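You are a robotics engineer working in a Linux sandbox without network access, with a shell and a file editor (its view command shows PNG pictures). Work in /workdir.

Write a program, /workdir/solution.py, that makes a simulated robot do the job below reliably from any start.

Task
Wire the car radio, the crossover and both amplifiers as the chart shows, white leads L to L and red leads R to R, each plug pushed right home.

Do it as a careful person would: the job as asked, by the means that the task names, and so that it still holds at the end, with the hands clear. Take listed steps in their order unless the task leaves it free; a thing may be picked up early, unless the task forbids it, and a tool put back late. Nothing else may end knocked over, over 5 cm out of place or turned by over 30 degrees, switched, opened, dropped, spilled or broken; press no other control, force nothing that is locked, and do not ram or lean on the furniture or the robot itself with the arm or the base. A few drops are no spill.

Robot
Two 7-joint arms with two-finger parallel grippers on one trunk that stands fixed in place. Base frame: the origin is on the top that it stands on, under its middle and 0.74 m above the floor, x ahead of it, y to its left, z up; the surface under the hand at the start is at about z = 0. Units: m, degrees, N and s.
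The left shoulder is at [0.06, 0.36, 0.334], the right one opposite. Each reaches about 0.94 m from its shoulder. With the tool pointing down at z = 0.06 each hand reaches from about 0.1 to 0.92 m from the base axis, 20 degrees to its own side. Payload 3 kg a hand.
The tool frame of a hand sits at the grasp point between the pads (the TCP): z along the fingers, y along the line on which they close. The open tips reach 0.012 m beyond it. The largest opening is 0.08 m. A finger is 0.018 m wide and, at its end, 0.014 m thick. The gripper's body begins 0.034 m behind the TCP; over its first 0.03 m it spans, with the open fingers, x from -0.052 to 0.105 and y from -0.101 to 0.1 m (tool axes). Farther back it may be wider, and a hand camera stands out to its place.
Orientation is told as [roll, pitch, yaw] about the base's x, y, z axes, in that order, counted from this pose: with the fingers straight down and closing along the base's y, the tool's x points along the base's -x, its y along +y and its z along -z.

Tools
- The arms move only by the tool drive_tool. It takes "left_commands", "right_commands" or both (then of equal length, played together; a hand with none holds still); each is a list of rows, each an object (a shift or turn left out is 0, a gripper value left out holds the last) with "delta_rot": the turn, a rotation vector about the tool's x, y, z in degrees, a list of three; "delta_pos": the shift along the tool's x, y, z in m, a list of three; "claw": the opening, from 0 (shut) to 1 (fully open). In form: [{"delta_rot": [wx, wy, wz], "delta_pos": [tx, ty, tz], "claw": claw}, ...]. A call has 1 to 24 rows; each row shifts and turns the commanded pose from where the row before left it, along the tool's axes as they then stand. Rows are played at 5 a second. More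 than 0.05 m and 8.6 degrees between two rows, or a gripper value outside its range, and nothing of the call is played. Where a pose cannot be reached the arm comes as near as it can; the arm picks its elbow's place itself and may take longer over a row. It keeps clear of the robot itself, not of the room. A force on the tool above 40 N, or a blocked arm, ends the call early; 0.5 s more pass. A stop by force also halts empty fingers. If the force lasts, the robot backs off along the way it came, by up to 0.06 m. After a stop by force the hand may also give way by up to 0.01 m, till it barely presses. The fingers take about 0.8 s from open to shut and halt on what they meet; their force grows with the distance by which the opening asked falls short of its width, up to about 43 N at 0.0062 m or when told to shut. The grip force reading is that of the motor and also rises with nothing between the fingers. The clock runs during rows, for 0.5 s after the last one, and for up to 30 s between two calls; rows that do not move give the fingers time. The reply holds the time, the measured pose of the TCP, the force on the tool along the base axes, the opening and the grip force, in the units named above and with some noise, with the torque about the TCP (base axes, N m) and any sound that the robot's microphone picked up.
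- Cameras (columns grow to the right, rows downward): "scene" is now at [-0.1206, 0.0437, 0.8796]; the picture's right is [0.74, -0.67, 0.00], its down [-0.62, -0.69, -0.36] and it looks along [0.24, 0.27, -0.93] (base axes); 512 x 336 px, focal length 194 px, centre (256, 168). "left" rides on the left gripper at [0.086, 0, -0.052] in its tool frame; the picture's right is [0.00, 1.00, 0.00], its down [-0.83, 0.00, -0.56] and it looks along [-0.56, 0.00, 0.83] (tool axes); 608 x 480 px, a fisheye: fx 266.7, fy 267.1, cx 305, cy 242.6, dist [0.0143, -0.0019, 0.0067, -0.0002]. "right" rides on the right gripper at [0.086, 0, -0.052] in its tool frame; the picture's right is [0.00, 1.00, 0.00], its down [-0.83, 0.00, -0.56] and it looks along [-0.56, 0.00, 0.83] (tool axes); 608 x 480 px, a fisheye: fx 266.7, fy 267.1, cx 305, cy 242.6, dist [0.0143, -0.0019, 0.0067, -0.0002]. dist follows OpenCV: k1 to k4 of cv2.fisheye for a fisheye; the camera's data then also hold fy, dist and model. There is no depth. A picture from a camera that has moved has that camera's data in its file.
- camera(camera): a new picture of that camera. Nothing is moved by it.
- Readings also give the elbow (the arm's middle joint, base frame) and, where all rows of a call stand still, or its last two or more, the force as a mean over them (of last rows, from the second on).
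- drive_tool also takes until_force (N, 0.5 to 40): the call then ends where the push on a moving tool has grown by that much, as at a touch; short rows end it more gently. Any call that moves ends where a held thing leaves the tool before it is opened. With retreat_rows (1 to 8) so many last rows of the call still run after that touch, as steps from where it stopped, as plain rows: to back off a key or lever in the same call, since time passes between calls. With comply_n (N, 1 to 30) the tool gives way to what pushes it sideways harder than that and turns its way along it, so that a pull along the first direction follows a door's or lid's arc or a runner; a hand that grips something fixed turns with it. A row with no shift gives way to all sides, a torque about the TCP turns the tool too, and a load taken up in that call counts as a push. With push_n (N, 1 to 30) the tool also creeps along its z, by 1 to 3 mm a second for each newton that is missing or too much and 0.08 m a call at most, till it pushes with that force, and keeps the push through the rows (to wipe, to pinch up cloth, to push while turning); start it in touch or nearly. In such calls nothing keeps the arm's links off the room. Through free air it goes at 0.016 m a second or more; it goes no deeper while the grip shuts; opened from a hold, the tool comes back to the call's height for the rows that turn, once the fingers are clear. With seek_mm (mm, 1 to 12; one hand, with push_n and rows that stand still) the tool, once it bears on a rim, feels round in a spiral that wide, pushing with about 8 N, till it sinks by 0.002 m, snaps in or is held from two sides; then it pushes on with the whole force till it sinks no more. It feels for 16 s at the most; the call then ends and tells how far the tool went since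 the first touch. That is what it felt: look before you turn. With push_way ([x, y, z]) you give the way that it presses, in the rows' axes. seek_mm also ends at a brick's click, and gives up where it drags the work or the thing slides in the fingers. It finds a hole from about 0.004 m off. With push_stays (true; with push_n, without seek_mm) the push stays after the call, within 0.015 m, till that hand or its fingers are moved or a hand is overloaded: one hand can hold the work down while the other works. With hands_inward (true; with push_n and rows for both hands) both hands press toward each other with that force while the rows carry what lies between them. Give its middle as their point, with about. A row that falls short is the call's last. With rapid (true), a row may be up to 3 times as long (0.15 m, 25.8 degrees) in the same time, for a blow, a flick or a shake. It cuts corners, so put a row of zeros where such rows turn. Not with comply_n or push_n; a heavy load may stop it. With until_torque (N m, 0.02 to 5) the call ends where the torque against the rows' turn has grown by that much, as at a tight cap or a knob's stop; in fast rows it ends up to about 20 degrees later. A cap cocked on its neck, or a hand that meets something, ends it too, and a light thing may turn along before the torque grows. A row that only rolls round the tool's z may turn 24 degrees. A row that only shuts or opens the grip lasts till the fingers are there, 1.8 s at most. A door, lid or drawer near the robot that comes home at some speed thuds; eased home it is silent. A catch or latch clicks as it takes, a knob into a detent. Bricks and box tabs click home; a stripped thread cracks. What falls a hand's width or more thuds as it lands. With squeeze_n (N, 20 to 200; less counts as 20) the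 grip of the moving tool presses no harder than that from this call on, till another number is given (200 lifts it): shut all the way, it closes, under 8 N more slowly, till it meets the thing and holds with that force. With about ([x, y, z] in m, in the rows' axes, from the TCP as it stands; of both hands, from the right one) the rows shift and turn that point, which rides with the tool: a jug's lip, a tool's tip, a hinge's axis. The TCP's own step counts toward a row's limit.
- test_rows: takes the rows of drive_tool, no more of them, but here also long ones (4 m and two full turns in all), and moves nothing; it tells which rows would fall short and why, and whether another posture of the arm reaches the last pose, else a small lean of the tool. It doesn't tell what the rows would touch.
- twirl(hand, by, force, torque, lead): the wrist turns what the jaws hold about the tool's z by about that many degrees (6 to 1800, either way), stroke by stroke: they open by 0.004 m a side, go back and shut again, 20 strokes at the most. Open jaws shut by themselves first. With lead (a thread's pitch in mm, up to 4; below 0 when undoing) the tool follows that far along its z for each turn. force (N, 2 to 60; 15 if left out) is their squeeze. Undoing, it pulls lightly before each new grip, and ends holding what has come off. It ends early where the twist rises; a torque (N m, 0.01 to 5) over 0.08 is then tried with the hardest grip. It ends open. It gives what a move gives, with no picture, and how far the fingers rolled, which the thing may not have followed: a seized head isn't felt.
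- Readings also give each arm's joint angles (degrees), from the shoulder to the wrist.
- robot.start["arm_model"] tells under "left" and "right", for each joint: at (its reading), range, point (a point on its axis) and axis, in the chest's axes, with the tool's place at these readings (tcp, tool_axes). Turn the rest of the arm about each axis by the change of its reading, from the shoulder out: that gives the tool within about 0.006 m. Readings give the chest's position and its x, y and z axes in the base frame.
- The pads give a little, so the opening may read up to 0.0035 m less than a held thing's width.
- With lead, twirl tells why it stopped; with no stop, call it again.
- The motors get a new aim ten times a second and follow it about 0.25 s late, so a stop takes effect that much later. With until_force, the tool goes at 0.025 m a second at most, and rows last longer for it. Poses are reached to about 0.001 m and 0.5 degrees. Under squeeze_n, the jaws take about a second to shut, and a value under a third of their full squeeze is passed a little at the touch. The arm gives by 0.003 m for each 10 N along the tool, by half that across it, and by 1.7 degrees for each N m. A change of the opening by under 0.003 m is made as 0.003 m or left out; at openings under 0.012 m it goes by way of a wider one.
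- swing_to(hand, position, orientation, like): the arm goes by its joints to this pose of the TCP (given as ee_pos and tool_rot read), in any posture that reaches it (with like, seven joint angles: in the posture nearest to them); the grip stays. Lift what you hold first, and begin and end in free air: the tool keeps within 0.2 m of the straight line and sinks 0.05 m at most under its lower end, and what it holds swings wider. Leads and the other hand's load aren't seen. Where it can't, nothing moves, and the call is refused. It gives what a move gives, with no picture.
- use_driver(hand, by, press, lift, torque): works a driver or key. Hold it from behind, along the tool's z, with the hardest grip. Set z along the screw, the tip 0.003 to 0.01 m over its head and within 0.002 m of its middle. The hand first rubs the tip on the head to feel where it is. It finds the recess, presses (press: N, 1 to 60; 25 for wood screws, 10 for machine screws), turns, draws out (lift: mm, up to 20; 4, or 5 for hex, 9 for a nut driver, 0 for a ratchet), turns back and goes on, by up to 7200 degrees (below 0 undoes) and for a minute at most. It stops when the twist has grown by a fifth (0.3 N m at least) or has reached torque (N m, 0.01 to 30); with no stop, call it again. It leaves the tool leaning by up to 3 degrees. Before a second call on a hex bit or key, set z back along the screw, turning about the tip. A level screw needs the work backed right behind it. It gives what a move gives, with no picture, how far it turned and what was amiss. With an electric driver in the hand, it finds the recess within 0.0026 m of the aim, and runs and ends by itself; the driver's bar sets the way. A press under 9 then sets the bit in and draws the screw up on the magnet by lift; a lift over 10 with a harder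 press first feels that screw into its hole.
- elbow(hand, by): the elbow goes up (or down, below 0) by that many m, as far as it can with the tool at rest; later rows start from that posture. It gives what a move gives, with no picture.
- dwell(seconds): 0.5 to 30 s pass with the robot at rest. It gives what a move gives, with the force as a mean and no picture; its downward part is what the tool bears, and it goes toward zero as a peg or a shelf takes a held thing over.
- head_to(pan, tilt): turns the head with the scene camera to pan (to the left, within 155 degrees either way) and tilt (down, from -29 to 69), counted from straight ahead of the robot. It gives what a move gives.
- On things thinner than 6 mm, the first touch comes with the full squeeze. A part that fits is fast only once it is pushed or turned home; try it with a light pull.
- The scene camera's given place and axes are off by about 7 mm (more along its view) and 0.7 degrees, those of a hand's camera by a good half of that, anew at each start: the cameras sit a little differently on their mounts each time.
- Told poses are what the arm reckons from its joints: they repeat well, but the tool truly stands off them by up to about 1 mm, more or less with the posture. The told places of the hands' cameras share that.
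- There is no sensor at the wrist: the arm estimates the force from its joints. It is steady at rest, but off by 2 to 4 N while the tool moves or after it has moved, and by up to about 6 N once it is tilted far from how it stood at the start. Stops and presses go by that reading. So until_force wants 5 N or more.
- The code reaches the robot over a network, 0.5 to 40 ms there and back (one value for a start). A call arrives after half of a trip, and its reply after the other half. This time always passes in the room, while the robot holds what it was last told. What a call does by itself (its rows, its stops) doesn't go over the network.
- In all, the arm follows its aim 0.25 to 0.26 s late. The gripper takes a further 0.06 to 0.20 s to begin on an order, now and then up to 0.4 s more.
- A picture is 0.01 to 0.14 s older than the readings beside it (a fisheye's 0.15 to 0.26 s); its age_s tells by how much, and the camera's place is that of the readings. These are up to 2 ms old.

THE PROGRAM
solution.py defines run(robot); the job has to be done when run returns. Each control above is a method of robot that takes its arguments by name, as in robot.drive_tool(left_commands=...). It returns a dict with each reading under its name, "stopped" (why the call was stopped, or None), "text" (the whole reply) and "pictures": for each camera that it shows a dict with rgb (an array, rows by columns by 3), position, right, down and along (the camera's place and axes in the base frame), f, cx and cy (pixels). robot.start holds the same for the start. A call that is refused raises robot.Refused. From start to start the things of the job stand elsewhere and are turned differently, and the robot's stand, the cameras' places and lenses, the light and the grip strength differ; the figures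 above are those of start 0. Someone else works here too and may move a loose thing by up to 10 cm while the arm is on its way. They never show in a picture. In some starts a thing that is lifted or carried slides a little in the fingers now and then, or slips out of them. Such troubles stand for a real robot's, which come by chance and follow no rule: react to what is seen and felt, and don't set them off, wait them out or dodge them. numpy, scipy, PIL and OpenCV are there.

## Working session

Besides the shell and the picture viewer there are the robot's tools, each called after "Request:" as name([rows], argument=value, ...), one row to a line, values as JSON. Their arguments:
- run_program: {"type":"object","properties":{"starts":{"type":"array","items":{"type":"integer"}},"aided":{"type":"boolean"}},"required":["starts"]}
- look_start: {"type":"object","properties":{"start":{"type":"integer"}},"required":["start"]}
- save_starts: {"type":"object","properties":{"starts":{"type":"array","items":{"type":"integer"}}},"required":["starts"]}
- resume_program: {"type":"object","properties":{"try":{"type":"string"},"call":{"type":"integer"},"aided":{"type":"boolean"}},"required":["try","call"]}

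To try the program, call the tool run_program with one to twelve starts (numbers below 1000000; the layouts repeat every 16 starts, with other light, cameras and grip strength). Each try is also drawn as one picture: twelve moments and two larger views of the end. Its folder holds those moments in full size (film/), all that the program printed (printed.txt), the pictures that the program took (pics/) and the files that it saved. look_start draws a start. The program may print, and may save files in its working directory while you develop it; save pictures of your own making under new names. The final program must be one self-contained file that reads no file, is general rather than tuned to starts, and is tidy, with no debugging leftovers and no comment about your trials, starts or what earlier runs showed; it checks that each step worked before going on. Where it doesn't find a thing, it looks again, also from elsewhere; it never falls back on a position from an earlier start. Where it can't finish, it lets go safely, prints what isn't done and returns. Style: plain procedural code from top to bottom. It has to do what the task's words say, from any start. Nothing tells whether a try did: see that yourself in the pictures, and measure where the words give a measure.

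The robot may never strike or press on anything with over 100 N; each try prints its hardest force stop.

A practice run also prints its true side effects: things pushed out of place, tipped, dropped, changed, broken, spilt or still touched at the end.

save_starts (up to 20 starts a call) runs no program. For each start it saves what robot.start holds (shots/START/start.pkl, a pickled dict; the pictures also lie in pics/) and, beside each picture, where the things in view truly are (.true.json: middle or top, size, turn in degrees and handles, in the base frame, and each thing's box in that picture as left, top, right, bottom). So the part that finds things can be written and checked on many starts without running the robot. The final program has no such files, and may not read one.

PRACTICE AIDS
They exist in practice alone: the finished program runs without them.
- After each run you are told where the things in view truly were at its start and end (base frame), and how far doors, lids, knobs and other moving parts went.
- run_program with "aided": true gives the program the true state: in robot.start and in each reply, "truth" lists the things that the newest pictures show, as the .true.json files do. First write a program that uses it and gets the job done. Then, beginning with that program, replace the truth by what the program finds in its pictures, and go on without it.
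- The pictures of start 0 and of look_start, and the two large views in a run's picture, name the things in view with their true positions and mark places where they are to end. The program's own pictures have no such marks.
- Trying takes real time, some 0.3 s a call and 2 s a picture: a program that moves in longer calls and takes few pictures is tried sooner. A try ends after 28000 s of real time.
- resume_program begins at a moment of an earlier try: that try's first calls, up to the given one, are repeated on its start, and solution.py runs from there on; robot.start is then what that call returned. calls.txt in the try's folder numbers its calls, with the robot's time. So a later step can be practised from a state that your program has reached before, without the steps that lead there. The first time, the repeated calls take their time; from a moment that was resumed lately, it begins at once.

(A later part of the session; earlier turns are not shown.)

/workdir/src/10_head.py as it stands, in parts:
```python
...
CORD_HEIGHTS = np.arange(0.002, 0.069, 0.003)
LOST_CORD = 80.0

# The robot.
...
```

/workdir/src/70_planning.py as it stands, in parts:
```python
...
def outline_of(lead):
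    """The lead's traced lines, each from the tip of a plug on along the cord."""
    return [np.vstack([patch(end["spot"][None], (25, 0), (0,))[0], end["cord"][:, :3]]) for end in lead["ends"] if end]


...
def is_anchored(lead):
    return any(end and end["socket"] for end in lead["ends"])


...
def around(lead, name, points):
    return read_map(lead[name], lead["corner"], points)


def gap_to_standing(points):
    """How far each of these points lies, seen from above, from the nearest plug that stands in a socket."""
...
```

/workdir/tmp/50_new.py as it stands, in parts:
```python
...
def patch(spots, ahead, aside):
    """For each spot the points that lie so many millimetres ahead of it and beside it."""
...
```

```bash
cd /workdir && cat src/60_looking.py src/70_planning.py
```

```text
# ---------------------------------------------------------------- looking round

def lookout(hand, y, height=0.26):
    return make_pose(hand, [0.35, y, height], 0.0, 20.0)


def swing(hand, pose, like):
    """Go to the pose by the joints, in the posture nearest to these angles; True if the hand arrived."""
    try:
        keep(S["robot"].swing_to(hand=hand, position=pose[:3].tolist(), orientation=wrap(pose[3:]).tolist(), like=like))
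    except S["robot"].Refused:
        return False
    return np.linalg.norm(pose_of(hand)[:3] - pose[:3]) < 0.01


def go_aloft(hand, goal):
    """Lift the empty hand clear and swing it to a high pose, with the elbow in line and so away from the wall."""
    here = pose_of(hand)
    if here[2] < 0.16:
        move(hand, [raised(here, max(here[2], HOVER_HEIGHT)), in_the_open(hand, raised(here, 0.17))])
    turn = -SIDE[hand] * heading_of(goal[:2] - SHOULDER[hand])
    if not swing(hand, goal, [turn, -15.0, 0.0, 140.0, 0.0, 60.0, turn]):
        move(hand, route(hand, pose_of(hand), goal))


def station(hand):
    """The y at which a hand waits and looks while the other one works."""
    return S["units"]["crossover"][1] + {"left": 0.22, "right": -0.34}[hand]


def make_room(hand, reach):
    """Take the other hand out of the way of this one, which is to go as far as these y."""
    other = OTHER[hand]
    side, middle = SIDE[other], S["units"]["crossover"][1]
    needed = min(max(side * y for y in reach) + 0.40, side * middle + {"left": 0.40, "right": 0.85}[other])
    if side * pose_of(other)[1] < needed - 0.02:
        go_aloft(other, lookout(other, side * needed))


def find_units():
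    """Find the four units from above; True if all were found."""
    pictures = []
    for shift, height in ((0.0, 0.26), (-0.14, 0.30), (0.08, 0.22)):
        goals = {"left": 0.33 + shift, "right": -0.17 + shift}
        for hand in sorted(HANDS, key=lambda hand: SIDE[hand] * (pose_of(hand)[1] - goals[hand])):
            go_aloft(hand, lookout(hand, goals[hand], height))
        pictures += [photograph(hand) for hand in HANDS]
        middle = find_top("crossover", pictures, (0.3, -0.4), (0.35, 1.1))
        if middle is not None:
            units = {unit: find_top(unit, pictures, middle[:2] - [0.05, 0.65], (0.27, 1.1)) for unit in UNITS}
            if all(place is not None for place in units.values()):
                S["units"].update(units)
                return True
    return False


def measure_sockets():
    """Look at the sockets from close by with both hands; True if every unit was measured."""
    pictures = []
    for back, height in ((0.03, 0.10), (0.05, 0.115), (0.015, 0.125)):
        x, y = S["units"]["crossover"][:2]
        for hand, stops in (("right", ((-0.12, -25), (-0.28, 25), (-0.40, -20))), ("left", ((-0.06, 25), (0.12, -25), (0.22, 20)))):
            make_room(hand, [y + offset for offset, _ in stops])
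            for offset, yaw in stops:
                if move(hand, [make_pose(hand, [x - back, y + offset, height], yaw)]):
                    pictures.append(photograph(hand))
            go_aloft(hand, lookout(hand, station(hand)))
        adjust(ring_sightings(pictures, 0.039))
        rings = adjust(ring_sightings(pictures, 0.0))
        pairs = [socket[0] for _, socket, _ in rings]
        cameras = [picture["camera"] for picture, _, _ in rings]
        if all(pairs.count(pair) >= 2 for link in CHART for pair in link) and all(cameras.count(hand) >= 8 for hand in HANDS):
            return True
    return False


def survey(shift):
    """Four views that cover the table in front of the units, taken this far to the left of their usual places."""
    middle, views = S["units"]["crossover"][1] - 0.06, []
    corner, extent = (0.03, edge_line()), (0.4, wall_line() - edge_line())
    first = min(HANDS, key=lambda hand: abs(pose_of(hand)[1] - middle))
    second = OTHER[first]
    behind = make_pose(first, [0.22, min(middle + shift, 0.12), 0.26], 0.0, 10.0)
    make_room(first, [middle + shift, behind[1]])
    for hand, pose in ((first, behind), (first, lookout(first, middle + shift)),
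                       (first, lookout(first, station(first) + shift)), (second, lookout(second, station(second) + shift))):
        go_aloft(hand, pose)
        views.append(table_view(photograph(hand), corner, extent))
    return views


# ---------------------------------------------------------------- what is in the way

def outline_of(lead):
    """The lead's traced lines, each from the tip of a plug on along the cord."""
    return [np.vstack([patch(end["spot"][None], (25, 0), (0,))[0], end["cord"][:, :3]]) for end in lead["ends"] if end]


def drawn(views, lines, width):
    """A map with these lines on it."""
    image = np.zeros(views[0]["clutter"].shape, np.uint8)
    cells = [np.round((line[:, :2] - views[0]["corner"]) * 1000).astype(np.int32)[:, ::-1].copy() for line in lines]
    return cv2.polylines(image, cells, False, 1, width)


def distance_map(taken):
    return np.minimum(cv2.distanceTransform(1 - taken, cv2.DIST_L2, 3) / 1000.0, 1.0)


def is_anchored(lead):
    return any(end and end["socket"] for end in lead["ends"])


def map_obstacles(views, leads):
    """Give each lead maps of what a finger could come down on, and of how far away the other leads are."""
    lines = [line for lead in leads for line in outline_of(lead)]
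    lifted = [line[k:k + 2] for line in lines for k in range(len(line) - 1) if line[k, 2] > RAISED - 0.003]
    clutter = np.maximum(ramp(level_map(views, "clutter", 0.007), 0.45, 0.8), drawn(views, lifted, 4)).astype(np.float32)
    for lead in leads:
        others = [other for other in leads if other is not lead]
        lead.update({"corner": views[0]["corner"], "clutter": clutter})
        for name, group in (("to others", others), ("to anchored", filter(is_anchored, others))):
            lead[name] = distance_map(drawn(views, [line for other in group for line in outline_of(other)], 1))
        unexplained = (clutter > 0.6) & (drawn(views, outline_of(lead), 19) == 0)
        lead["room"] = np.minimum(lead["to others"], distance_map(unexplained.astype(np.uint8)))


def around(lead, name, points):
    return read_map(lead[name], lead["corner"], points)


def gap_to_standing(points):
    """How far each of these points lies, seen from above, from the nearest plug that stands in a socket."""
    gaps = np.ones(points.shape[:-1])
    for socket in S["plugged"]:
        offset = points - socket_place(socket)[0]
        gaps = np.minimum(gaps, np.hypot(np.minimum(offset[..., 0] + 0.04, 0.0), offset[..., 1]) - PLUG_RADIUS)
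    return gaps


def hand_outline(opening):
    """Points on the fingers and on the underside of the hand, in the tool's axes."""
    fingers = [(x, side * (opening / 2 + thick), z) for x in (-0.009, 0.009) for side in (-1, 1)
               for thick, z in ((0.014, 0.012), (0.023, -0.018), (0.029, -0.034))]
    body = [(side * x, y, z) for side in (-1, 1) for x, z in ((0.022, -0.034), (0.031, -0.044))
            for y in np.linspace(-0.101, 0.101, 15)]
    return np.array(fingers + body + [(x, y, -0.045) for x in (0.06, 0.105) for y in (-0.03, 0.03)])


def hand_clearance(poses, opening):
    """How far the hand stays from the head's post, the arms' bases, the wall and the units at each pose."""
    points = poses[:, None, :3] + hand_outline(opening) @ np.swapaxes(axes_of(poses), 1, 2)
    gaps = [np.linalg.norm(points[..., :2] - centre, axis=-1) - radius
            for centre, radius in ((HEAD_POST, 0.078), (SHOULDER["left"], 0.10), (SHOULDER["right"], 0.10))]
    gaps.append(wall_line() - points[..., 1])
    for unit, (x, y, _) in S["units"].items():
        _, width, height = UNITS[unit]["size"]
        gaps.append(np.max([x - 0.002 - points[..., 0], np.abs(points[..., 1] - y) - width / 2 - 0.025,
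                            points[..., 2] - height], axis=0))
    return np.min(gaps, axis=(0, 2))


def reach_margin(hand, poses):
    """How far inside the arm's comfortable reach each pose lies, judged by the wrist's place and turn."""
    along, flange = axes_of(poses)[..., 2], flange_of(poses)
    from_shoulder = flange - [*SHOULDER[hand], SHOULDER_HEIGHT]
    outward = from_shoulder * [1.0, 1.0, 0.0]
    outward -= (outward * along).sum(axis=1, keepdims=True) * along
    wrist = from_shoulder - 0.088 * outward / np.linalg.norm(outward, axis=1, keepdims=True)
    return np.min([0.708 - np.linalg.norm(wrist, axis=1), np.linalg.norm(wrist[:, :2], axis=1) - 0.205,
                   np.linalg.norm(flange[:, :2] - SHOULDER[OTHER[hand]], axis=1) - 0.188,
                   (155.0 - np.abs(poses[:, 5] - wrist_middle(hand, poses))) / 500.0,
                   wall_line() - 0.09 - poses[:, 1]], axis=0)


# ---------------------------------------------------------------- choosing a grip

def grip_poses(kind, spot, styles):
    """The poses that grip at this spot, with the fingers just off the table at the least, and how far below the TCP they hold.

    A style is the shift along the plug or cord, the turn from its heading, the pitch and the roll.
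    """
    shift, turn, pitch, roll = styles.T
    poses = np.column_stack([spot[:2] + shift[:, None] * unit_vector(spot[3]), np.zeros(len(styles)), roll, pitch, spot[3] + turn])
    downward = -axes_of(poses)[:, 2]
    poses[:, 2] = np.maximum(np.abs(downward) @ [0.009, OPENING[kind] / 2 + 0.014, 0.012] + TABLE_CLEARANCE[kind], spot[2] + 0.005)
    below = (poses[:, 2] - spot[2]) / downward[:, 2]
    poses[:, :2] -= below[:, None] * axes_of(poses)[:, :2, 2]
    return poses, below


def grounded(kind, spot):
    """The spot, set on the table unless it is plainly above it."""
    return np.array([*spot[:2], spot[2] - 0.002 if spot[2] > RAISED else RADIUS[kind], spot[3]])


def grip_styles(kind):
    """The styles of grip that are tried, and what speaks against each."""
    if kind == "plug":
        choices = ((0.0, -0.004), (0, 10, -10, 20, -20), (0, -9, 12, 24), (0, 2.5, -2.5, 5, -5, 8, -8))
    else:
        choices = ((0.0,), (0, 15, -15, 30, -30), (0, -9, 12, 24), (0,))
    styles = np.array(list(itertools.product(*choices)), float)
    costs = np.abs(styles) @ [40.0, 0.02, 0.04, 0.08]
    return np.vstack([styles, styles * [1, 1, -1, 1] + [0, 180, 0, 0]]), np.concatenate([costs, costs + 0.15])


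def grips_at(lead, kind, spot):
    """The best grips on a plug or a cord at this spot: for each hand and each way round, an upright and a leaning one."""
    spot = grounded(kind, spot)
    styles, costs = grip_styles(kind)
    poses, below = grip_poses(kind, spot, styles)
    middles = poses[:, [0, 1, 2, 5]]
    aside = np.arange(1.0, 500 * OPENING[kind] + 16.0, 2.0)
    under_fingers = patch(middles, np.arange(-10.0, 11.0, 2.0), np.concatenate([aside, -aside]))
    foreign = np.abs((under_fingers[..., :2] - spot[:2]) @ unit_vector(spot[3] + 90.0)) > RADIUS[kind] + 0.0045
    clutter = 4.0 * (around(lead, "clutter", under_fingers) * foreign).sum(axis=1)
    widest = 500 * OPENING[kind] + 21.0
    usable = ((clutter < 45) & (hand_clearance(poses, OPENING[kind]) > 0.002) & ((below < 0.0112) | (kind == "cord"))
              & (gap_to_standing(patch(middles, (-9, 0, 9), np.linspace(-widest, widest, 9))).min(axis=1) > 0.001))
    lifted = patch(spot[None], range(-30, 27, 4) if kind == "plug" else range(-16, 17, 4), (0,))
    usable &= (gap_to_standing(lifted).min() > 0.004) & (kind == "plug" or around(lead, "to anchored", lifted).min() > 0.005)
    costs = (costs + 0.03 * clutter + 0.6 * ramp(around(lead, "to others", lifted).min(), 0.012, 0.005)
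             + 3.0 * ramp(around(lead, "to anchored", lifted).min(), 0.014, 0.006) + 0.8 * (spot[2] > PLUG_RADIUS))
    reverse, upright = styles[:, 1] > 90, (np.abs(styles[:, 2]) < 15) & (kind == "plug")
    grips = []
    for hand in HANDS:
        poses[:, 5] = wrist_middle(hand, poses) + wrap(poses[:, 5] - wrist_middle(hand, poses))
        margin = reach_margin(hand, poses)
        totals = costs + ramp(margin, 0.03, 0.0) * 0.3
        for failed_hand, pose, weight in S["failures"]:
            alike = (np.linalg.norm(poses[:, :2] - pose[:2], axis=1) < 0.015) & (failed_hand in (hand, None))
            totals = totals + alike * weight * (1.0 + (np.abs(wrap(poses[:, 3:] - pose[3:])).max(axis=1) < 8))
        for group in (upright & reverse, upright & ~reverse, ~upright & reverse, ~upright & ~reverse):
            allowed = np.flatnonzero(usable & group & (margin > 0) & (totals < 8.0))
            if len(allowed):
                best = allowed[totals[allowed].argmin()]
                grips.append({"hand": hand, "kind": kind, "spot": spot, "style": styles[best], "cost": totals[best],
                              "pose": poses[best].copy(), "upright": upright[best], "reverse": reverse[best], "behind": 0.0})
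    return grips


# ---------------------------------------------------------------- choosing what to do next

def socket_pose(hand, socket, hold, gap):
    """The pose that holds the plug in line with the socket, with its tip this far from the mouth.

    The hold tells where the plug lies in the tool's axes, whether it points backward, and the pitch at which it is level.
    """
    mouth, yaw = socket_place(socket)
    pose = make_pose(hand, mouth, yaw + 180.0 * hold["reverse"], hold["pitch"])
    pose[:3] -= (BODY_TO_TIP + gap) * np.array([*unit_vector(yaw), 0.0]) + axes_of(pose) @ hold["place"]
    return pose


def home_pose(hand, socket, reverse, pitch=0.0):
    """The pose at which a plug in a plain grip is home in the socket, or None if the hand cannot get there."""
    hold = {"place": np.array([0.0, 0.0, 0.0065]), "reverse": reverse, "pitch": pitch}
    pose = socket_pose(hand, socket, hold, BODY_TO_MOUTH - BODY_TO_TIP)
    return pose if min(reach_margin(hand, pose[None])[0], hand_clearance(pose[None], OPENING["plug"])[0]) > 0.002 else None


def finished_loop(socket):
    """The line along which a lead will lie once it joins this socket to its partner."""
    first, second = socket_place(socket)[0], socket_place(partner_of(socket))[0]
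    angles = np.linspace(0.0, np.pi, 60)[:, None]
    depth = 0.29 - 0.375 * np.linalg.norm(second - first)
    return (first + second) / 2 + np.cos(angles) * (first - second) / 2 - np.sin(angles) * [depth, 0.0, 0.0]


def cover(line, spots):
    """How badly a cord along this line would cover plugs at these spots: from 0 to 2."""
    distances = np.linalg.norm(spots[:, None, :2] - line[:, :2], axis=-1).min(axis=1)
    return ramp(distances, 0.05, 0.02) * (1.0 + ramp(front_line() - spots[:, 0], 0.13, 0.07))


def turns_for(lead, sockets):
    """How far to turn each end on the way to its socket, so that no loop is left in the cord."""
    turns = [wrap(-end["spot"][3]) if end else 0.0 for end in lead["ends"]]
    if lead["cost"] < LOST_CORD:
        first, second = lead["ends"]
        headings = np.concatenate([[first["spot"][3] + 180.0], first["cord"][:, 3], [second["spot"][3]]])
        wanted = 180.0 * np.sign(socket_place(sockets[0])[0][1] - socket_place(sockets[1])[0][1])
        spare = 360.0 * np.round((wrap(np.diff(headings)).sum() - turns[0] + turns[1] - wanted) / 360.0)
        if second["socket"] or (not first["socket"] and abs(turns[0] + spare) < abs(turns[1] - spare)):
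            turns[0] += spare
        else:
            turns[1] -= spare
    return turns


def plugging_plans(job):
    """The ways to take the job's plug straight to its socket."""
    plans = []
    for grip in job["end"]["grips"] if job["end"] else ():
        hand, pose = grip["hand"], grip["pose"]
        home = home_pose(hand, job["socket"], grip["reverse"], pose[4]) if grip["upright"] else None
        if home is not None:
            goal = home - [0.02, 0, 0, 0, 0, 0]
            cost = (grip["cost"] + 3.0 * (abs(goal[5] - pose[5] - job["turn"]) > 180) + 0.5 * abs(goal[1] - SHOULDER[hand][1])
                    + 0.5 * S["misses"].count((hand, job["socket"])))
            plans.append({"job": job, "grip": grip, "above": raised(goal, HOVER_HEIGHT), "goal": goal, "cost": cost, "plugs in": True})
    return plans


def detour(leads, lead, sockets):
    """How much farther the free leads of a colour must be carried in all if this one goes to these sockets."""
    def y_of(places):
        return np.mean([place[1] for place in places])

    free = [other for other in leads if other["colour"] == lead["colour"] and not is_anchored(other) and any(other["ends"])]
    links = [link for link in CHART if not any((pair, lead["colour"]) in S["plugged"] for pair in link)]
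    totals = {True: [], False: []}
    for order in itertools.permutations(links):
        total = sum((y_of([end["spot"] for end in other["ends"] if end]) - y_of([socket_place((pair, "red"))[0] for pair in link])) ** 2
                    for other, link in zip(free, order))
        totals[any(other is lead and sockets[0][0] in link for other, link in zip(free, order))].append(total)
    return min(totals[True], default=0.0) - min(totals[True] + totals[False])


def harm_to(lead, course):
    """How badly the lead's loose plugs would be covered by the other lead of this course."""
    return sum(cover(course["loop"], end["spot"][None])[0] for end in lead["ends"] if end and not end["socket"])


def courses(leads):
    """The ways to wire one more lead, the best first. Each has a job for every end that is not yet in its socket.

    A lead that is begun is finished first. Of the others, those come first that would be covered rather than cover.
    """
    found = []
    for lead, link, way in itertools.product(leads, CHART, (1, -1)):
        ends, sockets = lead["ends"], [(pair, lead["colour"]) for pair in link[::way]]
        jobs = [{"lead": lead, "end": end, "other": other, "socket": socket, "turn": turn}
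                for end, other, socket, turn in zip(ends, ends[::-1], sockets, turns_for(lead, sockets)) if socket not in S["plugged"]]
        if not (jobs and any(ends) and all((end and end["socket"]) == (socket if socket in S["plugged"] else None)
                                           for end, socket in zip(ends, sockets))):
            continue
        for job in jobs:
            job["plans"] = plugging_plans(job)
            job["effort"] = min([plan["cost"] for plan in job["plans"]] + [4.0])
        cost = sum(0.2 * job["effort"] + 0.008 * abs(job["turn"]) for job in jobs) + 0.01 * lead["cost"]
        if not is_anchored(lead):
            cost += 30.0 + 60.0 * detour(leads, lead, sockets)
        found.append({"lead": lead, "jobs": jobs, "cost": cost, "loop": finished_loop(sockets[0])})
    found.sort(key=lambda course: course["cost"])
    best = [next((course for course in found if course["lead"] is lead), None) for lead in leads]
    for course in found:
        course["rivals"] = [other for other in best if other and other["lead"] is not course["lead"]]
        course["cost"] += sum(harm_to(other["lead"], course) - harm_to(course["lead"], other) for other in course["rivals"])
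    return sorted(found, key=lambda course: course["cost"])


def spot_badness(job, spots, turns, keep_off):
    """How far each spot is from one where the job's plug is easily taken and turned to its socket; 0 at best."""
    reach = np.full(len(spots), -1.0)
    for hand, reverse in itertools.product(HANDS, (False, True)):
        goal = home_pose(hand, job["socket"], reverse)
        if goal is not None:
            poses = np.column_stack([spots[:, :2], np.tile([0.0125, 0.0, 0.0], (len(spots), 1)), goal[5] - turns])
            reach = np.maximum(reach, reach_margin(hand, poses))
    corners = patch(spots, (-30, 30), (-100, -50, 0, 50, 100))[..., :2]
    robot = np.min([np.linalg.norm(corners - centre, axis=-1).min(axis=1) for centre in (HEAD_POST, *SHOULDER.values())], axis=0)
    room = around(job["lead"], "room", patch(spots, (-24, -12, 0, 12, 22), (-14, 0, 14))).min(axis=1)
    far = np.linalg.norm(spots[:, :2] - socket_place(partner_of(job["socket"]))[0][:2], axis=1)
    badness = (np.maximum(0.03 - reach, 0.0) / 0.04 + np.maximum(0.125 - robot, 0.0) / 0.03 + 1.5 * ramp(room, 0.025, 0.0)
               + np.maximum(corners[..., 0].max(axis=1) + 0.012 - front_line(), 0.0) / 0.06
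               + 1.5 * ramp(spots[:, 0], front_line() - 0.07, front_line()) + 0.5 * ramp(far, 0.32, 0.42) + 0.002 * np.abs(turns))
    return badness + sum(cover(line, spots) for line in keep_off)


def trailing(spots, slack, starts, goals):
    """Where plugs end that trail on this length of cord while the hand goes from the starts to the goals."""
    spots = np.array(np.broadcast_to(spots, (len(goals), 4)))
    for share in np.linspace(0.0, 1.0, 8):
        offset = spots[:, :2] - (starts + share * (goals - starts))[:, :2]
        pull = np.maximum(np.linalg.norm(offset, axis=1) - slack, 0.0)
        spots[:, :2] -= pull[:, None] * unit_vector(heading_of(offset))
        spots[:, 3] += wrap(heading_of(offset) - spots[:, 3]) * (1.0 - np.exp(-pull / 0.03))
    return spots


def leash(job, grip):
    """The point at which the job's lead is held by a socket and how far the grip may go from it, or None."""
    if job["other"] and job["other"]["socket"]:
        return cord_start(job["other"]["spot"])[:3], CORD_LENGTH - grip["behind"] - 0.035
    return None


def best_shift(job, fellow, grip, spot, keep_off):
    """Where to take this grip so that the plug at this spot comes to lie well: a list of one plan, or of none.

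    A plug that is taken by its cord is lifted till it hangs free, set on the table and laid over by a sloping move.
    """
    hand, pose, behind = grip["hand"], grip["pose"], grip["behind"]
    heading = spot[3] + (behind > 0) * wrap(heading_of(spot[:2] - grip["spot"][:2]) - spot[3])
    x, y, turn = np.array(list(itertools.product(np.arange(0.14, 0.345, 0.02), spot[1] + np.arange(-0.30, 0.31, 0.02), range(-150, 151, 30)))).T
    spots = np.column_stack([x, y, np.full(len(x), PLUG_RADIUS), heading + turn])
    height = max(behind + 0.045, HOVER_HEIGHT)
    aboves, goals = (np.column_stack([spots[:, :2] - back * unit_vector(spots[:, 3]), np.tile([z, 0.0, pose[4]], (len(x), 1)), pose[5] + turn])
                     for back, z in ((min(behind, 0.03), height), (0.95 * behind, SET_DOWN_HEIGHT[grip["kind"]])))
    usable = (np.minimum(reach_margin(hand, goals), reach_margin(hand, aboves)) > 0.005) & (goals[:, 0] > 0.10)
    usable &= np.linalg.norm(spots[:, :2] - spot[:2], axis=1) + np.abs(spots[:, 3] - spot[3]) / 2000 > 0.025
    usable &= np.minimum(spots[:, 1], goals[:, 1]) > edge_line() + 0.16
    tether = leash(job, grip)
    if tether:
        usable &= np.linalg.norm(goals[:, :3] - tether[0], axis=1) < tether[1]
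    for poses in (goals, aboves):
        usable[usable] = hand_clearance(poses[usable], OPENING["plug"]) > 0.004 if usable.any() else False
    spots, aboves, goals, turn = spots[usable], aboves[usable], goals[usable], turn[usable]
    if len(goals) == 0:
        return []
    costs = (spot_badness(job, spots, job["turn"] + spot[3] - spots[:, 3], keep_off) + 2.0 * np.linalg.norm(spots[:, :2] - spot[:2], axis=1)
             + 0.002 * np.abs(turn) + 0.3 * ramp(around(job["lead"], "room", goals[:, None, :2])[:, 0], 0.025, 0.0))
    if tether:
        costs += 15.0 * np.maximum(np.linalg.norm(aboves[:, :3] - tether[0], axis=1) - tether[1], 0.0)
    elif job["other"]:
        before, rest = job["other"]["spot"], CORD_LENGTH + 0.036 - behind
        after = trailing(trailing(before, np.sqrt(max(rest ** 2 - height ** 2, 0.0)), pose, aboves), 0.95 * rest, aboves, goals)
        costs += ramp(np.linalg.norm(after[:, :2] - spots[:, :2], axis=1), 0.055, 0.03)
        if fellow:
            both = np.vstack([before, after])
            badness = spot_badness(fellow, both, wrap(-both[:, 3]), keep_off)
            costs += 0.7 * (badness[1:] - min(badness[0], 1.0))
    best = costs.argmin()
    cost = 1.0 + grip["cost"] + costs[best] + 0.5 * S["shifts"].count(job["socket"])
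    return [{"job": job, "grip": grip, "above": aboves[best], "goal": goals[best], "cost": cost, "plugs in": False, "expect": spots[best]}]


def shifting_plans(course, job, keep_off=()):
    """The ways to bring the job's end of a lead into the open: by its plug, by its cord or by the lead's other plug."""
    if job["end"]:
        spot, cord, grips = job["end"]["spot"], job["end"]["cord"] + [0.0, 0.0, 0.0, 180.0], list(job["end"]["grips"])
    else:
        spot, cord, grips = job["other"]["cord"][-1], job["other"]["cord"][::-1], []
    farther = [(grip, 0.023 + k * CORD_STEP) for k in range(3, min(len(cord), 76), 2) for grip in grips_at(job["lead"], "cord", cord[k])]
    farther += [(grip, CORD_LENGTH + 0.036) for grip in (job["other"] or {}).get("grips", ())]
    grips += [dict(grip, cost=grip["cost"] + 0.3 + 3.0 * behind + 0.4 * ramp(behind, 0.08, 0.04), behind=behind) for grip, behind in farther]
    fellow = next((other for other in course["jobs"] if other is not job), None)
    chosen = []
    for grip in sorted(grips, key=lambda grip: grip["cost"]):
        if not any((other["hand"], other["reverse"]) == (grip["hand"], grip["reverse"])
                   and abs(other["behind"] - grip["behind"]) < 0.035 for other in chosen):
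            chosen.append(grip)
    return [plan for grip in chosen[:14] for plan in best_shift(job, fellow, grip, spot, keep_off)]


def clearing_plans(course):
    """The ways to take other plugs from close to the fronts, where this course's lead would cover them."""
    return [dict(plan, clears=True) for other in course["rivals"] for job in other["jobs"]
            if job["end"] and cover(course["loop"], job["end"]["spot"][None])[0] > 1.15
            for plan in shifting_plans(other, job, [course["loop"]]) if plan["cost"] < 5.0]


def plans_for(course):
    """What could be done next on this course, the best first."""
    jobs, plans = course["jobs"], []
    for job in jobs:
        rest = [other for other in jobs if other is not job]
        line = np.linspace(socket_place(job["socket"])[0], socket_place(job["socket"])[0] - [0.11, 0.0, 0.0], 12)
        after = sum(2.0 * max(other["effort"] - 1.5, 0.0) for other in rest)
        after += sum(cover(line, other["end"]["spot"][None])[0] + ramp(np.linalg.norm(other["end"]["spot"][:2] - line[0, :2]), 0.34, 0.44)
                     for other in rest if other["end"])
        plans += [dict(plan, cost=plan["cost"] + after) for plan in job["plans"]]
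    if min([plan["cost"] for plan in plans], default=9.0) > 1.8:
        for job in jobs:
            if job["effort"] > 1.5 or all(other["effort"] <= 1.5 for other in jobs):
                plans += shifting_plans(course, job)
    plans.sort(key=lambda plan: plan["cost"])
    if plans and plans[0]["plugs in"] and not is_anchored(course["lead"]) and S["clearings"] < 8:
        return sorted(clearing_plans(course), key=lambda plan: plan["cost"])[:3] + plans
    return plans
```

```bash
cd /workdir && cat src/80_acting.py; cat dev/debug.py dev/watch.py
```

```text
# ---------------------------------------------------------------- handling

def holds(hand, kind):
    return HELD_WIDTH[kind][0] < reading(hand, "width") < HELD_WIDTH[kind][1]


def let_go(hand, kind):
    """Open the fingers and lift them straight off. A cord is first drawn up, so that it cannot spring up onto a finger."""
    opening = OPENING[kind]
    if kind == "cord" and holds(hand, kind) and move(hand, [raised(pose_of(hand), 0.07)], until_force=TUG_LIMIT):
        opening = 0.05
    drive(hand, [{"claw": opening / 0.08}])
    here = pose_of(hand)
    move(hand, [raised(here, max(here[2], HOVER_HEIGHT))], step=0.025)


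def shake_off(hand):
    """Shake the open hand low over the middle of the table, so that a lead that hangs on a finger comes off."""
    make_room(hand, [-0.05, 0.05])
    if move(hand, route(hand, pose_of(hand), make_pose(hand, [0.25, 0.0, 0.16], -90.0 * SIDE[hand])), opening=0.08):
        drive(hand, [{"delta_pos": [x, 0.0, 0.0]} for x in (0.05, *(-0.1, 0.1) * 4, -0.05)], rapid=True)
    log("shaken", hand, S["reply"]["stopped"], pose_of(hand).round(3))


def note_failure(grip, weight, either_hand=True):
    S["failures"].append((None if either_hand else grip["hand"], grip["pose"], weight))


def carrying_route(plan, start, above):
    """Poses that lift a lead from the start and bring it to the pose above its goal, without pulling at a socket."""
    grip = plan["grip"]
    lifted = raised(start, above[2])
    poses, tether = np.array([lifted] + route(grip["hand"], lifted, above)), leash(plan["job"], grip)
    if tether:
        offsets = poses[:, :3] - tether[0]
        poses[:, :3] = tether[0] + offsets * np.minimum(1.0, tether[1] / np.linalg.norm(offsets, axis=1, keepdims=True))
    return list(poses)


def first_in_reach(plans):
    """The first of the plans that the robot says it can follow, with the other hand out of its way."""
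    for plan in plans:
        grip, above, goal = plan["grip"], plan["above"], plan["goal"]
        hand, pose = grip["hand"], grip["pose"]
        make_room(hand, [pose[1], above[1], goal[1]])
        if in_reach(hand, route(hand, pose_of(hand), raised(pose, HOVER_HEIGHT)) + [pose] + carrying_route(plan, pose, above) + [goal]):
            return plan
        log("not in reach", hand, pose.round(3), goal.round(3))
        note_failure(grip, 0.7, either_hand=False)
    return None


def spot_from_close(grip, colour):
    """The spot to grip as the hovering hand sees it, or None if the thing is no longer there."""
    spot = grip["spot"]
    view = table_view(photograph(grip["hand"]), spot[:2] - 0.09, (0.18, 0.18))
    if grip["kind"] == "plug":
        for _ in range(4):
            spot, score = settled([view], colour, spot, 0.0)
        log("close score %.2f" % score)
        return spot if score > 0.35 else None
    offsets = np.array(list(itertools.product(np.arange(-0.008, 0.0081, 0.0005), range(-15, 16, 5))))
    spots = spot + offsets @ [[*unit_vector(spot[3] + 90.0), 0.0, 0.0], [0.0, 0.0, 0.0, 1.0]]
    along = np.arange(-12, 13, 3)
    scores = (look_up(view, colour, patch(spots, along, (-1.5, 0, 1.5))).mean(axis=1)
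              - 0.5 * look_up(view, colour, patch(spots, along, (-4.5, 4.5))).mean(axis=1) - 15.0 * np.abs(offsets[:, 0]))
    log("close score %.2f" % scores.max())
    return spots[scores.argmax()] if scores.max() > 0.35 else None


def bear_on(hand, direction, distance, force, stuck_force):
    """Push in short steps till the hand has gone this far or bears with this force; give the row that eases off again.

    The lesser force ends the push where the hand gets no farther, and 10 N do once a plug has snapped in.
    """
    step = 0.002 * axes_of(pose_of(hand)).T @ direction
    drive(hand, [{}, {}])
    start, at_rest, travel = pose_of(hand)[:3], np.array(reading(hand, "force")), [0.0]
    trace = []
    while travel[-1] < distance and 0.002 * len(travel) < distance + 0.012:
        if not drive(hand, [{"delta_pos": step.tolist()}, {}, {}]):
            return {}
        felt = (at_rest - reading(hand, "force")) @ direction
        travel.append((pose_of(hand)[:3] - start) @ direction)
        trace.append("%.1f:%d%s" % (1000 * (travel[-1] - distance), felt, "*" * ("snap" in S["heard"])))
        stuck = len(travel) > 2 and travel[-1] - travel[-3] < 0.0005
        if felt > (10.0 if "snap" in S["heard"] else stuck_force if stuck else force):
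            break
    log("push" if direction[2] == 0 else "press", *trace)
    return {"delta_pos": (step * (travel[-1] / 0.002 - len(travel) + 1)).tolist()}


def come_down(hand, pose):
    """Lower the open hand to the pose with care; how far above it the hand has stopped."""
    if pose_of(hand)[2] > pose[2] + 0.03:
        move(hand, [raised(pose, pose[2] + 0.025)], step=0.02)
    move(hand, [pose], step=0.004, until_force=10)
    return pose_of(hand)[2] - pose[2]


def close_on(hand, kind, pose):
    """Come down to the pose and shut the fingers; True if they hold a thing of this kind."""
    if come_down(hand, pose) < (0.003 if kind == "plug" else 0.0015):
        drive(hand, [{"claw": 0.0}], squeeze_n=200 if kind == "plug" else 20)
        if holds(hand, kind):
            return True
    log("no grip", (pose_of(hand) - pose)[:3].round(4), reading(hand, "width"))
    let_go(hand, kind)
    return False


def close_and_level(hand, pose):
    """Take a plug lightly by the fingertips and press it onto the table, so that it turns level; True if it is then held firmly."""
    S["heard"] = ""
    for rise in (0.0075, 0.004):
        come_down(hand, raised(pose, pose[2] + rise))
        drive(hand, [{"claw": 0.06}], squeeze_n=20)
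        log("light grip at %.4f" % pose_of(hand)[2], reading(hand, "width"))
        if holds(hand, "plug") and reading(hand, "width") > 0.0103:
            ease_off = bear_on(hand, np.array([0.0, 0.0, -1.0]), pose_of(hand)[2] - 0.012, 20.0, 20.0)
            seated = pose_of(hand)[2] < pose[2] + 0.004
            if seated:
                drive(hand, [{"claw": 0.0}, {}], squeeze_n=200)
            log("levelled at %.4f" % pose_of(hand)[2], reading(hand, "width"), reading(hand, "gripper_force"))
            drive(hand, [ease_off])
            if seated and holds(hand, "plug"):
                return True
        drive(hand, [{"claw": OPENING["plug"] / 0.08}])
    let_go(hand, "plug")
    return False


def take(grip, colour, level=False):
    """Look again from close by and grip, levelling the plug if that is asked; the hold that this gives, or None."""
    hand, kind = grip["hand"], grip["kind"]
    if not move(hand, route(hand, pose_of(hand), raised(grip["pose"], grip["spot"][2] + 0.085)), opening=OPENING[kind]):
        log("hover not reached", S["reply"]["stopped"], pose_of(hand).round(3))
        note_failure(grip, 1.0, either_hand=False)
        return None
    spot = spot_from_close(grip, colour)
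    if spot is not None:
        pose = grip_poses(kind, spot, grip["style"][None])[0][0]
        pose = make_pose(hand, pose[:3], *pose[:2:-1])
        if close_and_level(hand, pose) if level else close_on(hand, kind, pose):
            here = pose_of(hand)
            log("took", kind, "moved by", ((spot - grip["spot"]) * [1000, 1000, 1000, 1]).round(1), reading(hand, "width"))
            if level:
                spot[2] = max(PLUG_RADIUS, here[2] - 0.0105)
            return {"place": axes_of(here).T @ (spot[:3] - here[:3]) * [1, 0, 1], "reverse": grip["reverse"], "pitch": here[4], "from": here}
    note_failure(grip, 0.8)
    return None


def carry(plan, above, goal):
    """Bring what the hand holds over the other leads and down to the goal, unless its cord tugs; True if it is still held there."""
    hand, kind = plan["grip"]["hand"], plan["grip"]["kind"]
    arrived = (move(hand, carrying_route(plan, pose_of(hand), above), until_force=TUG_LIMIT) and holds(hand, kind)
               and move(hand, [goal], until_force=TUG_LIMIT))
    if not arrived:
        log("carry ended", S["reply"]["stopped"], pose_of(hand).round(3), reading(hand, "width"))
    return arrived and holds(hand, kind)


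def set_down(hand, kind):
    """Lower what the hand may still hold over the open table, and let go."""
    here = pose_of(hand)
    if holds(hand, kind) and here[2] > SET_DOWN_HEIGHT[kind] + 0.005:
        low = in_the_open(hand, raised(here, SET_DOWN_HEIGHT[kind]))
        low[0] = min(low[0], front_line() - 0.06 - 0.06 * abs(np.sin(np.radians(low[5]))))
        move(hand, [raised(low, here[2])], until_force=TUG_LIMIT)
        move(hand, [raised(pose_of(hand), low[2])], step=0.006, until_force=10)
    let_go(hand, kind)


def shift_lead(plan):
    grip = plan["grip"]
    S["clearings"] += "clears" in plan
    if take(grip, plan["job"]["lead"]["colour"]):
        S["shifts"].append(plan["job"]["socket"])
        arrived = carry(plan, plan["above"], plan["goal"])
        set_down(grip["hand"], grip["kind"])
        note_failure(grip, 0.3 if arrived else 1.0)


def push_on(hand, socket, stuck_force):
    """Push the held plug on toward the socket till it bears hard, and ease off again."""
    mouth, yaw = socket_place(socket)
    forward = np.array([*unit_vector(yaw), 0.0])
    drive(hand, [bear_on(hand, forward, (mouth - pose_of(hand)[:3]) @ forward - 0.011, 20.0, stuck_force)])


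def push_home(hand, socket, hold):
    """Set the pin on the socket and push, feeling round for the hole if need be; True if the plug snapped in."""
    S["heard"] = ""
    for lift, feel in ((0.0, False), (0.0, True), (0.005, True)):
        ready = socket_pose(hand, socket, hold, 0.002) + [0.0, 0.0, lift, 0.0, 0.0, 0.0]
        for step in (0.005, 0.002):
            move(hand, [ready], step=step)
        if feel:
            way = axes_of(ready).T @ [*unit_vector(socket_place(socket)[1]), 0.0]
            drive(hand, [{}, {}, {}], push_n=10, push_way=way.tolist(), seek_mm=6)
            log("seek", S["reply"].get("heard"), ((pose_of(hand) - ready)[:3] * 1000).round(1), (S["reply"]["stopped"] or "")[30:70])
        push_on(hand, socket, 16.0 if feel else 10.0)
        if "snap" in S["heard"] or not holds(hand, "plug"):
            break
        back = pose_of(hand)
        back[0] = ready[0] - 0.006
        move(hand, [back], step=0.005)
    return "snap" in S["heard"]


def is_propped(end):
    """Whether the cord seems to hold the rear of this plug up off the table."""
    return end["spot"][2] > 0.0105 or end["cord"][:7, 2].max() > 0.0145


def plug_in(plan):
    """Take a plug to its socket and push it home; if it will not go in, put it back where it lay."""
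    hand, socket = plan["grip"]["hand"], plan["job"]["socket"]
    log("heights", plan["job"]["end"]["spot"][2].round(4), (1000 * plan["job"]["end"]["cord"][:8, 2]).round())
    hold = take(plan["grip"], socket[1], is_propped(plan["job"]["end"]) or any(missed == socket for _, missed in S["misses"]))
    if hold is None:
        return
    before = socket_pose(hand, socket, hold, 0.012)
    if carry(plan, raised(before, HOVER_HEIGHT), before):
        note(hand, hold, socket)
        snapped = push_home(hand, socket, hold)
        if snapped or not holds(hand, "plug"):
            S["plugged"].append(socket)
            S["proud"].discard(socket)
            if snapped:
                S["sure"].add(socket)
            let_go(hand, "plug")
            return
        S["misses"].append((hand, socket))
        carry(plan, raised(hold["from"], HOVER_HEIGHT), raised(hold["from"], SET_DOWN_HEIGHT["plug"]))
    note_failure(plan["grip"], 0.4, either_hand=False)
    set_down(hand, "plug")


def draw_out(socket, distance):
    """Grip the plug that stands in this socket and draw it back by this distance; the hand that holds it, or None."""
    hands = sorted(HANDS, key=lambda hand: abs(socket_place(socket)[0][1] - SHOULDER[hand][1]))
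    for hand, reverse in itertools.product(hands, (False, True)):
        home = home_pose(hand, socket, reverse)
        if home is not None:
            pose = home - [0.004, 0.0, 0.0, 0.0, 0.0, 0.0]
            make_room(hand, [pose[1]])
            if move(hand, route(hand, pose_of(hand), raised(pose, HOVER_HEIGHT)), opening=OPENING["plug"]):
                if not close_on(hand, "plug", pose):
                    return None
                others = S["sure"] - {socket}
                move(hand, [pose_of(hand) - [distance, 0.0, 0.0, 0.0, 0.0, 0.0]], step=0.003)
                S["sure"] = others
                return hand
    return None


def reseat(socket, distance):
    """Draw a plug that may not be home back by this distance, and push it in hard."""
    hand = draw_out(socket, distance)
    if hand:
        S["heard"] = ""
        push_on(hand, socket, 16.0)
        if "snap" in S["heard"]:
            S["sure"].add(socket)
        let_go(hand, "plug")


def unplug(socket):
    """Draw a plug out of its socket and lay it down in front of it."""
    hand = draw_out(socket, 0.025)
    if hand:
        set_down(hand, "plug")
        S["plugged"].remove(socket)


# ---------------------------------------------------------------- the job

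def review_sockets(views):
    """Look at the plugs in the sockets; give those that may not be home, and forget those that have come out.

    A plug that has snapped in is doubted only where it is seen to stand out, and not after it has been reseated twice.
    """
    text = []
    for socket in list(S["plugged"]):
        gap = seat_gap(views, socket)
        text.append("%s%s:%s" % (socket[0][:3], socket[1][0], "NONE" if gap is None else "%.1f" % (1000 * gap)))
        if gap is None:
            if socket not in S["sure"]:
                S["plugged"].remove(socket)
        elif -0.002 < gap < 0.0011:
            S["sure"].add(socket)
            S["proud"].discard(socket)
        elif 0.0013 < gap < 0.008:
            S["proud"].add(socket)
    log("gaps", *text)
    return [socket for socket in S["plugged"] if socket not in S["sure"] or socket in S["proud"] and S["mended"].count(socket) < 2]


def unfinished_sockets(leads):
    """The sockets whose lead does not end in the socket that the chart names, the one plugged last first."""
    wrong = [end["socket"] for lead in leads for end, other in (lead["ends"], lead["ends"][::-1])
             if end and end["socket"] and (other and other["socket"]) != partner_of(end["socket"])]
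    return [socket for socket in S["plugged"][::-1] if socket in wrong]


def choose_plan(views, leads):
    """The best thing to do next that the robot can reach, or None."""
    map_obstacles(views, leads)
    for lead in leads:
        for end in lead["ends"]:
            if end and not end["socket"]:
                end["grips"] = grips_at(lead, "plug", end["spot"])
    for course in courses(leads)[:10]:
        plan = first_in_reach(plans_for(course)[:5])
        if plan:
            return plan
    return None


def put_right(doubtful, unfinished):
    """Mend what has been mended least: reseat a doubtful plug, or take out one that is stubborn or in the wrong socket."""
    socket = min(doubtful + unfinished, key=S["mended"].count)
    S["mended"].append(socket)
    log("put right", socket, socket in doubtful)
    if socket in doubtful and S["mended"].count(socket) % 3:
        reseat(socket, 0.0 if S["mended"].count(socket) == 1 else 0.006)
    else:
        unplug(socket)


def wire_up():
    """Survey and act, one plug at a time; give the sockets that are not wired as the chart shows."""
    sockets = [(pair, colour) for link in CHART for pair in link for colour in COLOURS]
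    idle, unseen, plan = 0, 12, None
    for count in itertools.count():
        views = survey(0.025 * ((count + 1) % 3 - 1))
        doubtful, leads = review_sockets(views), trace_leads(views)
        S["pairs seen"] = [np.array([end["spot"][:2] for end in lead["ends"]]) for lead in leads if lead["margin"] > 20 and all(lead["ends"])]
        unfinished = unfinished_sockets(leads)
        wanting = [socket for socket in sockets if socket not in S["plugged"] or socket in doubtful + unfinished]
        if not wanting or count == MOST_ROUNDS or idle == 6:
            show(views, leads, None)
            return wanting
        unseen_before, unseen = unseen, sum(end is None for lead in leads for end in lead["ends"])
        if plan and unseen > unseen_before:
            show(views, leads, None)
            shake_off(plan["grip"]["hand"])
            continue
        plan = choose_plan(views, leads)
        show(views, leads, plan)
        idle = 0 if plan else idle + 1
        if plan and plan["plugs in"]:
            plug_in(plan)
        elif plan:
            shift_lead(plan)
        elif idle % 3 == 2 and unseen:
            for hand in HANDS:
                shake_off(hand)
        elif idle > 2 and doubtful + unfinished:
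            put_right(doubtful, unfinished)
            idle = 1
        else:
            S["failures"].clear()


def run(robot):
    S.update({"robot": robot, "reply": robot.start, "heard": "", "mount": {hand: np.zeros(6) for hand in HANDS}, "units": {},
              "plugged": [], "sure": set(), "proud": set(), "mended": [], "pairs seen": [], "failures": [], "misses": [], "shifts": [], "clearings": 0})
    if not (find_units() and measure_sockets()):
        print("Not done: the units and their sockets were not found, so nothing is wired.")
        return
    wanting = wire_up()
    if wanting:
        print("Not done: these sockets are not wired as the chart shows:", ", ".join(" ".join(socket) for socket in wanting))
    else:
        print("All six leads are wired and every plug is home.")


import pickle, time
np.set_printoptions(suppress=True, linewidth=200)
DBG = {"round": 0, "notes": [], "expect": None}
def log(*a):
    with open("log.txt", "a") as f: print("   ", *a, file=f)
def note(hand, hold, socket):
    DBG["notes"].append((photograph(hand), hold, socket, dict(S["units"]), DBG["round"])); pickle.dump(DBG["notes"], open("notes.pkl", "wb"))
def show(views, leads, plan):
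    DBG["round"] += 1
    st = {k: v for k, v in S.items() if k not in ("robot", "reply")} | {"pictures": [v["picture"] for v in views], "calls": getattr(S["robot"], "calls", 0)}
    pickle.dump(st, open("state%02d.pkl" % DBG["round"], "wb"))
    corner = views[0]["corner"]; grid = level_grid(corner, (410, 1212), 0.001, 0.006)
    nearest = np.argmin([np.linalg.norm(grid - v["picture"]["position"], axis=-1) for v in views], axis=0)
    im = np.choose(nearest[..., None], [sample(v["picture"], grid) for v in views])
    im = (255 * (np.clip(im, 0, 255) / 255) ** 0.7).astype(np.uint8).copy()
    px = lambda q: np.ascontiguousarray(np.round((np.asarray(q)[..., :2] - corner) * 1000).astype(np.int32)[..., ::-1])
    pt = lambda q: tuple(px(q).tolist())
    for k, lead in enumerate(leads):
        col = [(0, 0, 255), (0, 200, 255), (255, 0, 255)][k % 3]
        for end in lead["ends"]:
            if end and not end["socket"]: cv2.circle(im, pt(end["spot"][:2] + 0.03 * unit_vector(end["spot"][3])), 3, col, -1)
        for end in lead["ends"][:1] if lead["cost"] < LOST_CORD else lead["ends"]:
            if end:
                for q in end["cord"][::2]: cv2.circle(im, pt(q), 1, col, -1)
    if DBG["expect"] is not None:
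        cv2.circle(im, pt(DBG["expect"]), 14, (255, 255, 255), 1); DBG["expect"] = None
    text = "%d t=%d c=%d in=%d" % (DBG["round"], S["reply"]["clock"], st["calls"], len(S["plugged"]))
    if plan:
        g = plan["grip"]; spot = g["pose"][None, [0, 1, 2, 5]]
        cv2.polylines(im, [px(patch(spot, (-9, 9), (-25, 25))[0][[0, 1, 3, 2]])], True, (0, 255, 0) if g["hand"] == "left" else (255, 128, 0), 2)
        cv2.arrowedLine(im, pt(g["pose"]), pt(plan["goal"]), (255, 255, 0), 1, tipLength=0.05)
        if "expect" in plan:
            DBG["expect"] = plan["expect"]
            cv2.arrowedLine(im, *[pt(q) for q in patch(plan["expect"][None], (-20, 25), (0,))[0]], (0, 0, 255), 2, tipLength=0.3)
        text += " %s %s b%.2f %s %s cost %.1f %s %s %s" % (g["hand"], g["kind"], g["behind"], g["pose"][[0, 1, 2, 5]].round(3).tolist(), g["style"].tolist(), plan["cost"],
                                                      "PLUG" if plan["plugs in"] else "clear" if "clears" in plan else "shift", "/".join(plan["job"]["socket"]), plan["goal"][[0, 1, 5]].round(2).tolist())
    cv2.putText(im, text, (5, 16), 0, 0.5, (255, 255, 0), 1)
    cv2.imwrite("round%02d.png" % DBG["round"], im[..., ::-1])
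    with open("log.txt", "a") as f:
        print(text, "|", " ".join("%s%d/%d" % (l["colour"][0], l["cost"], l["margin"]) for l in leads), file=f)

import pickle, re, time
np.set_printoptions(suppress=True, linewidth=200)
def log(*a):
    with open("log.txt", "a") as f: print("   ", *a, file=f)
class Watched:
    def __init__(self, robot):
        self.robot, self.start, self.Refused, self.press, self.calls = robot, robot.start, robot.Refused, 0, 0
        self.robot_room = type("R", (), {})()
    def __getattr__(self, name):
        def call(**kw):
            try:
                r = getattr(self.robot, name)(**kw)
            except self.Refused as e:
                log("  !", name, "refused", str(e)[:150]); raise
            self.calls += 1
            m = re.search(r"trunk or arm so far: (\d+)", r["text"])
            tag = "  ! call %d t=%s %s" % (self.calls, r.get("clock"), name)
            if m and int(m.group(1)) > self.press:
                self.press = int(m.group(1)); log(tag, "ARM PRESS", self.press, r.get("left_ee_pos"), r.get("right_ee_pos"), r.get("left_joint angles"), r.get("right_joint angles"))
            if "left_elbow" in r and S.get("units"):
                room = wall_line() - r["left_elbow"][1]
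                if room < getattr(self.robot_room, "v", 0.11) - 0.004: self.robot_room.v = room; log(tag, "elbow to wall %.3f" % room, r["left_ee_pos"], r["left_joint angles"])
            if r.get("heard") and "snap" not in str(r["heard"]): log(tag, "heard", r["heard"])
            if r.get("stopped") and "as much as was asked" not in r["stopped"]: log(tag, r["stopped"][:130])
            for line in r["text"].split("\n"):
                if "out of reach" in line or "fall short" in line: log(tag, line[:190])
            return r
        return call
real_run = run
def run(robot):
    real_run(Watched(robot))
```

```bash
cd /workdir && cp -r src src_v4 && cp tmp/50_new.py src/50_leads.py && python3 - <<'E'
import re
p='src/10_head.py'; s=open(p).read()
s=s.replace("LOST_CORD = 80.0\n","\n# What a traced cord costs at the most if it is plain, or if it is to be trusted, and what it costs if it is lost.\nPLAIN_CORD = 20.0\nTRUSTED_CORD = 40.0\nLOST_CORD = 80.0\n")
open(p,'w').write(s)
p='src/70_planning.py'; s=open(p).read()
old='''def outline_of(lead):
    """The lead's traced lines, each from the tip of a plug on along the cord."""
    return [np.vstack([patch(end["spot"][None], (25, 0), (0,))[0], end["cord"][:, :3]]) for end in lead["ends"] if end]
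'''
new='''def outline_of(lead):
    """The lead's traced lines, each from the tip of a plug on along the cord. Of a doubtful one in a socket only the beginnings count."""
    steps = 16 if is_anchored(lead) and lead["cost"] > TRUSTED_CORD else None
    return [np.vstack([patch(end["spot"][None], (25, 0), (0,))[0], end["cord"][:steps, :3]]) for end in lead["ends"] if end]
'''
assert old in s; s=s.replace(old,new)
old='''def is_anchored(lead):
    return any(end and end["socket"] for end in lead["ends"])


'''
assert old in s; s=s.replace(old,'')
s=s.replace('def outline_of(lead):', old+'def outline_of(lead):')
old='''    usable &= (gap_to_standing(lifted).min() > 0.004) & (kind == "plug" or around(lead, "to anchored", lifted).min() > 0.005)
'''
new='''    mistakable = kind == "cord" and lead["cost"] > PLAIN_CORD and around(lead, "to anchored", lifted).min() < 0.005
    usable &= gap_to_standing(lifted).min() > 0.004 and not mistakable
'''
assert old in s; s=s.replace(old,new)
open(p,'w').write(s)
E
dev/build.sh dev/debug.py dev/watch.py; ls runs | tail -12; cat dev/pl.py; cat dev/lg.sh; cat dev/sum.sh
```

```text
025_start27
025_start29
026_start10
026_start11
027_start11
028_start11
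029_start23
029_start24
029_start26
029_start28
029_start30
029_start31
exec(open('dev/off.py').read())
np.set_printoptions(suppress=True,linewidth=200,legacy='1.25')
def scene(P):
    middle=S['units']['crossover'][1]
    views=[table_view(p,(0.03,middle-0.62),(0.4,1.14)) for p in P]
    leads=trace_leads(views); map_obstacles(views,leads)
    for lead in leads:
        for end in lead['ends']:
            if end and not end['socket']: end['grips']=grips_at(lead,'plug',end['spot'])
    return views,leads
def pp(p):
    g=p['grip']; return '%s %s b%.2f %s st%s g%.1f cost %.1f %s %s -> %s'%(g['hand'],g['kind'],g['behind'],g['pose'][[0,1,5]].round(2).tolist(),g['style'][1:].astype(int).tolist(),g['cost'],p['cost'],'PLUG' if p['plugs in'] else 'clear' if 'clears' in p else 'shift','/'.join(p['job']['socket']),p.get('expect',p['goal'][[0,1,2,5]])[[0,1,3]].round(2).tolist())
if __name__=='__main__':
    views,leads=scene(state(sys.argv[1])); nc,npl=int(sys.argv[2]),int(sys.argv[3])
    for c in courses(leads)[:nc]:
        print('course %.1f'%c['cost'],c['lead']['colour'])
        for j in c['jobs']:
            print('  job',j['socket'],None if not j['end'] else j['end']['spot'].round(3),'turn %d effort %.1f'%(j['turn'],j['effort']),[(g['hand'][0],int(g['pose'][5]),int(g['pose'][4]),round(g['cost'],1)) for g in (j['end'] or {}).get('grips',())])
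        for p in plans_for(c)[:npl]: print('     ',pp(p))
#!/bin/bash
# compact log
grep -v "fall short\|light grip\|close score\|gaps\|took \|heights\|squeeze\|^ *press\|commanded pose is now the measured one$" $1/log.txt | sed -E 's/the commanded pose.*//; s/\(the readings are from after the stop\)//; s/ hand out of reach, approached as far as the arm can//; s/; another posture.*//; s/\.0([],])/\1/g; s/  +/ /g; s/the force on the tool //; s/ c=([0-9]+) in=/ c\1 in/; s/\[0, 0, 0, 0\] //; s/ b0.00//; s/\/[0-9]+( |$)/ /g; s/, /,/g; s/ +$//; s/\(row [0-9]+: the arm would meet the other arm;/(other arm/' | awk '/^ ?push/{ if ($0 ~ /\*/) next } {print}' | cut -c1-${2:-170}
#!/bin/bash
# one line per try
for d in "$@"; do f=$d/log.txt; echo "$(basename $d) rounds $(grep -c '^[0-9]' $f) plug $(grep -c PLUG $f) shift $(grep -c ' shift \| clear ' $f) nogrip $(grep -c 'no grip' $f) level $(grep -c levelled $f) seek $(grep -c '^ *seek' $f) pop $(grep -c 'heard.*pop' $f) thud $(grep -c 'heard.*thud' $f) stop40 $(grep -c '! .*40 N' $f) carry $(grep -c 'carry ended' $f) shake $(grep -c shaken $f) mend $(grep -c "put right" $f) arm $(grep -c 'ARM PRESS' $f) | $(tail -1 $d/printed.txt | cut -c1-90)"; done
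```

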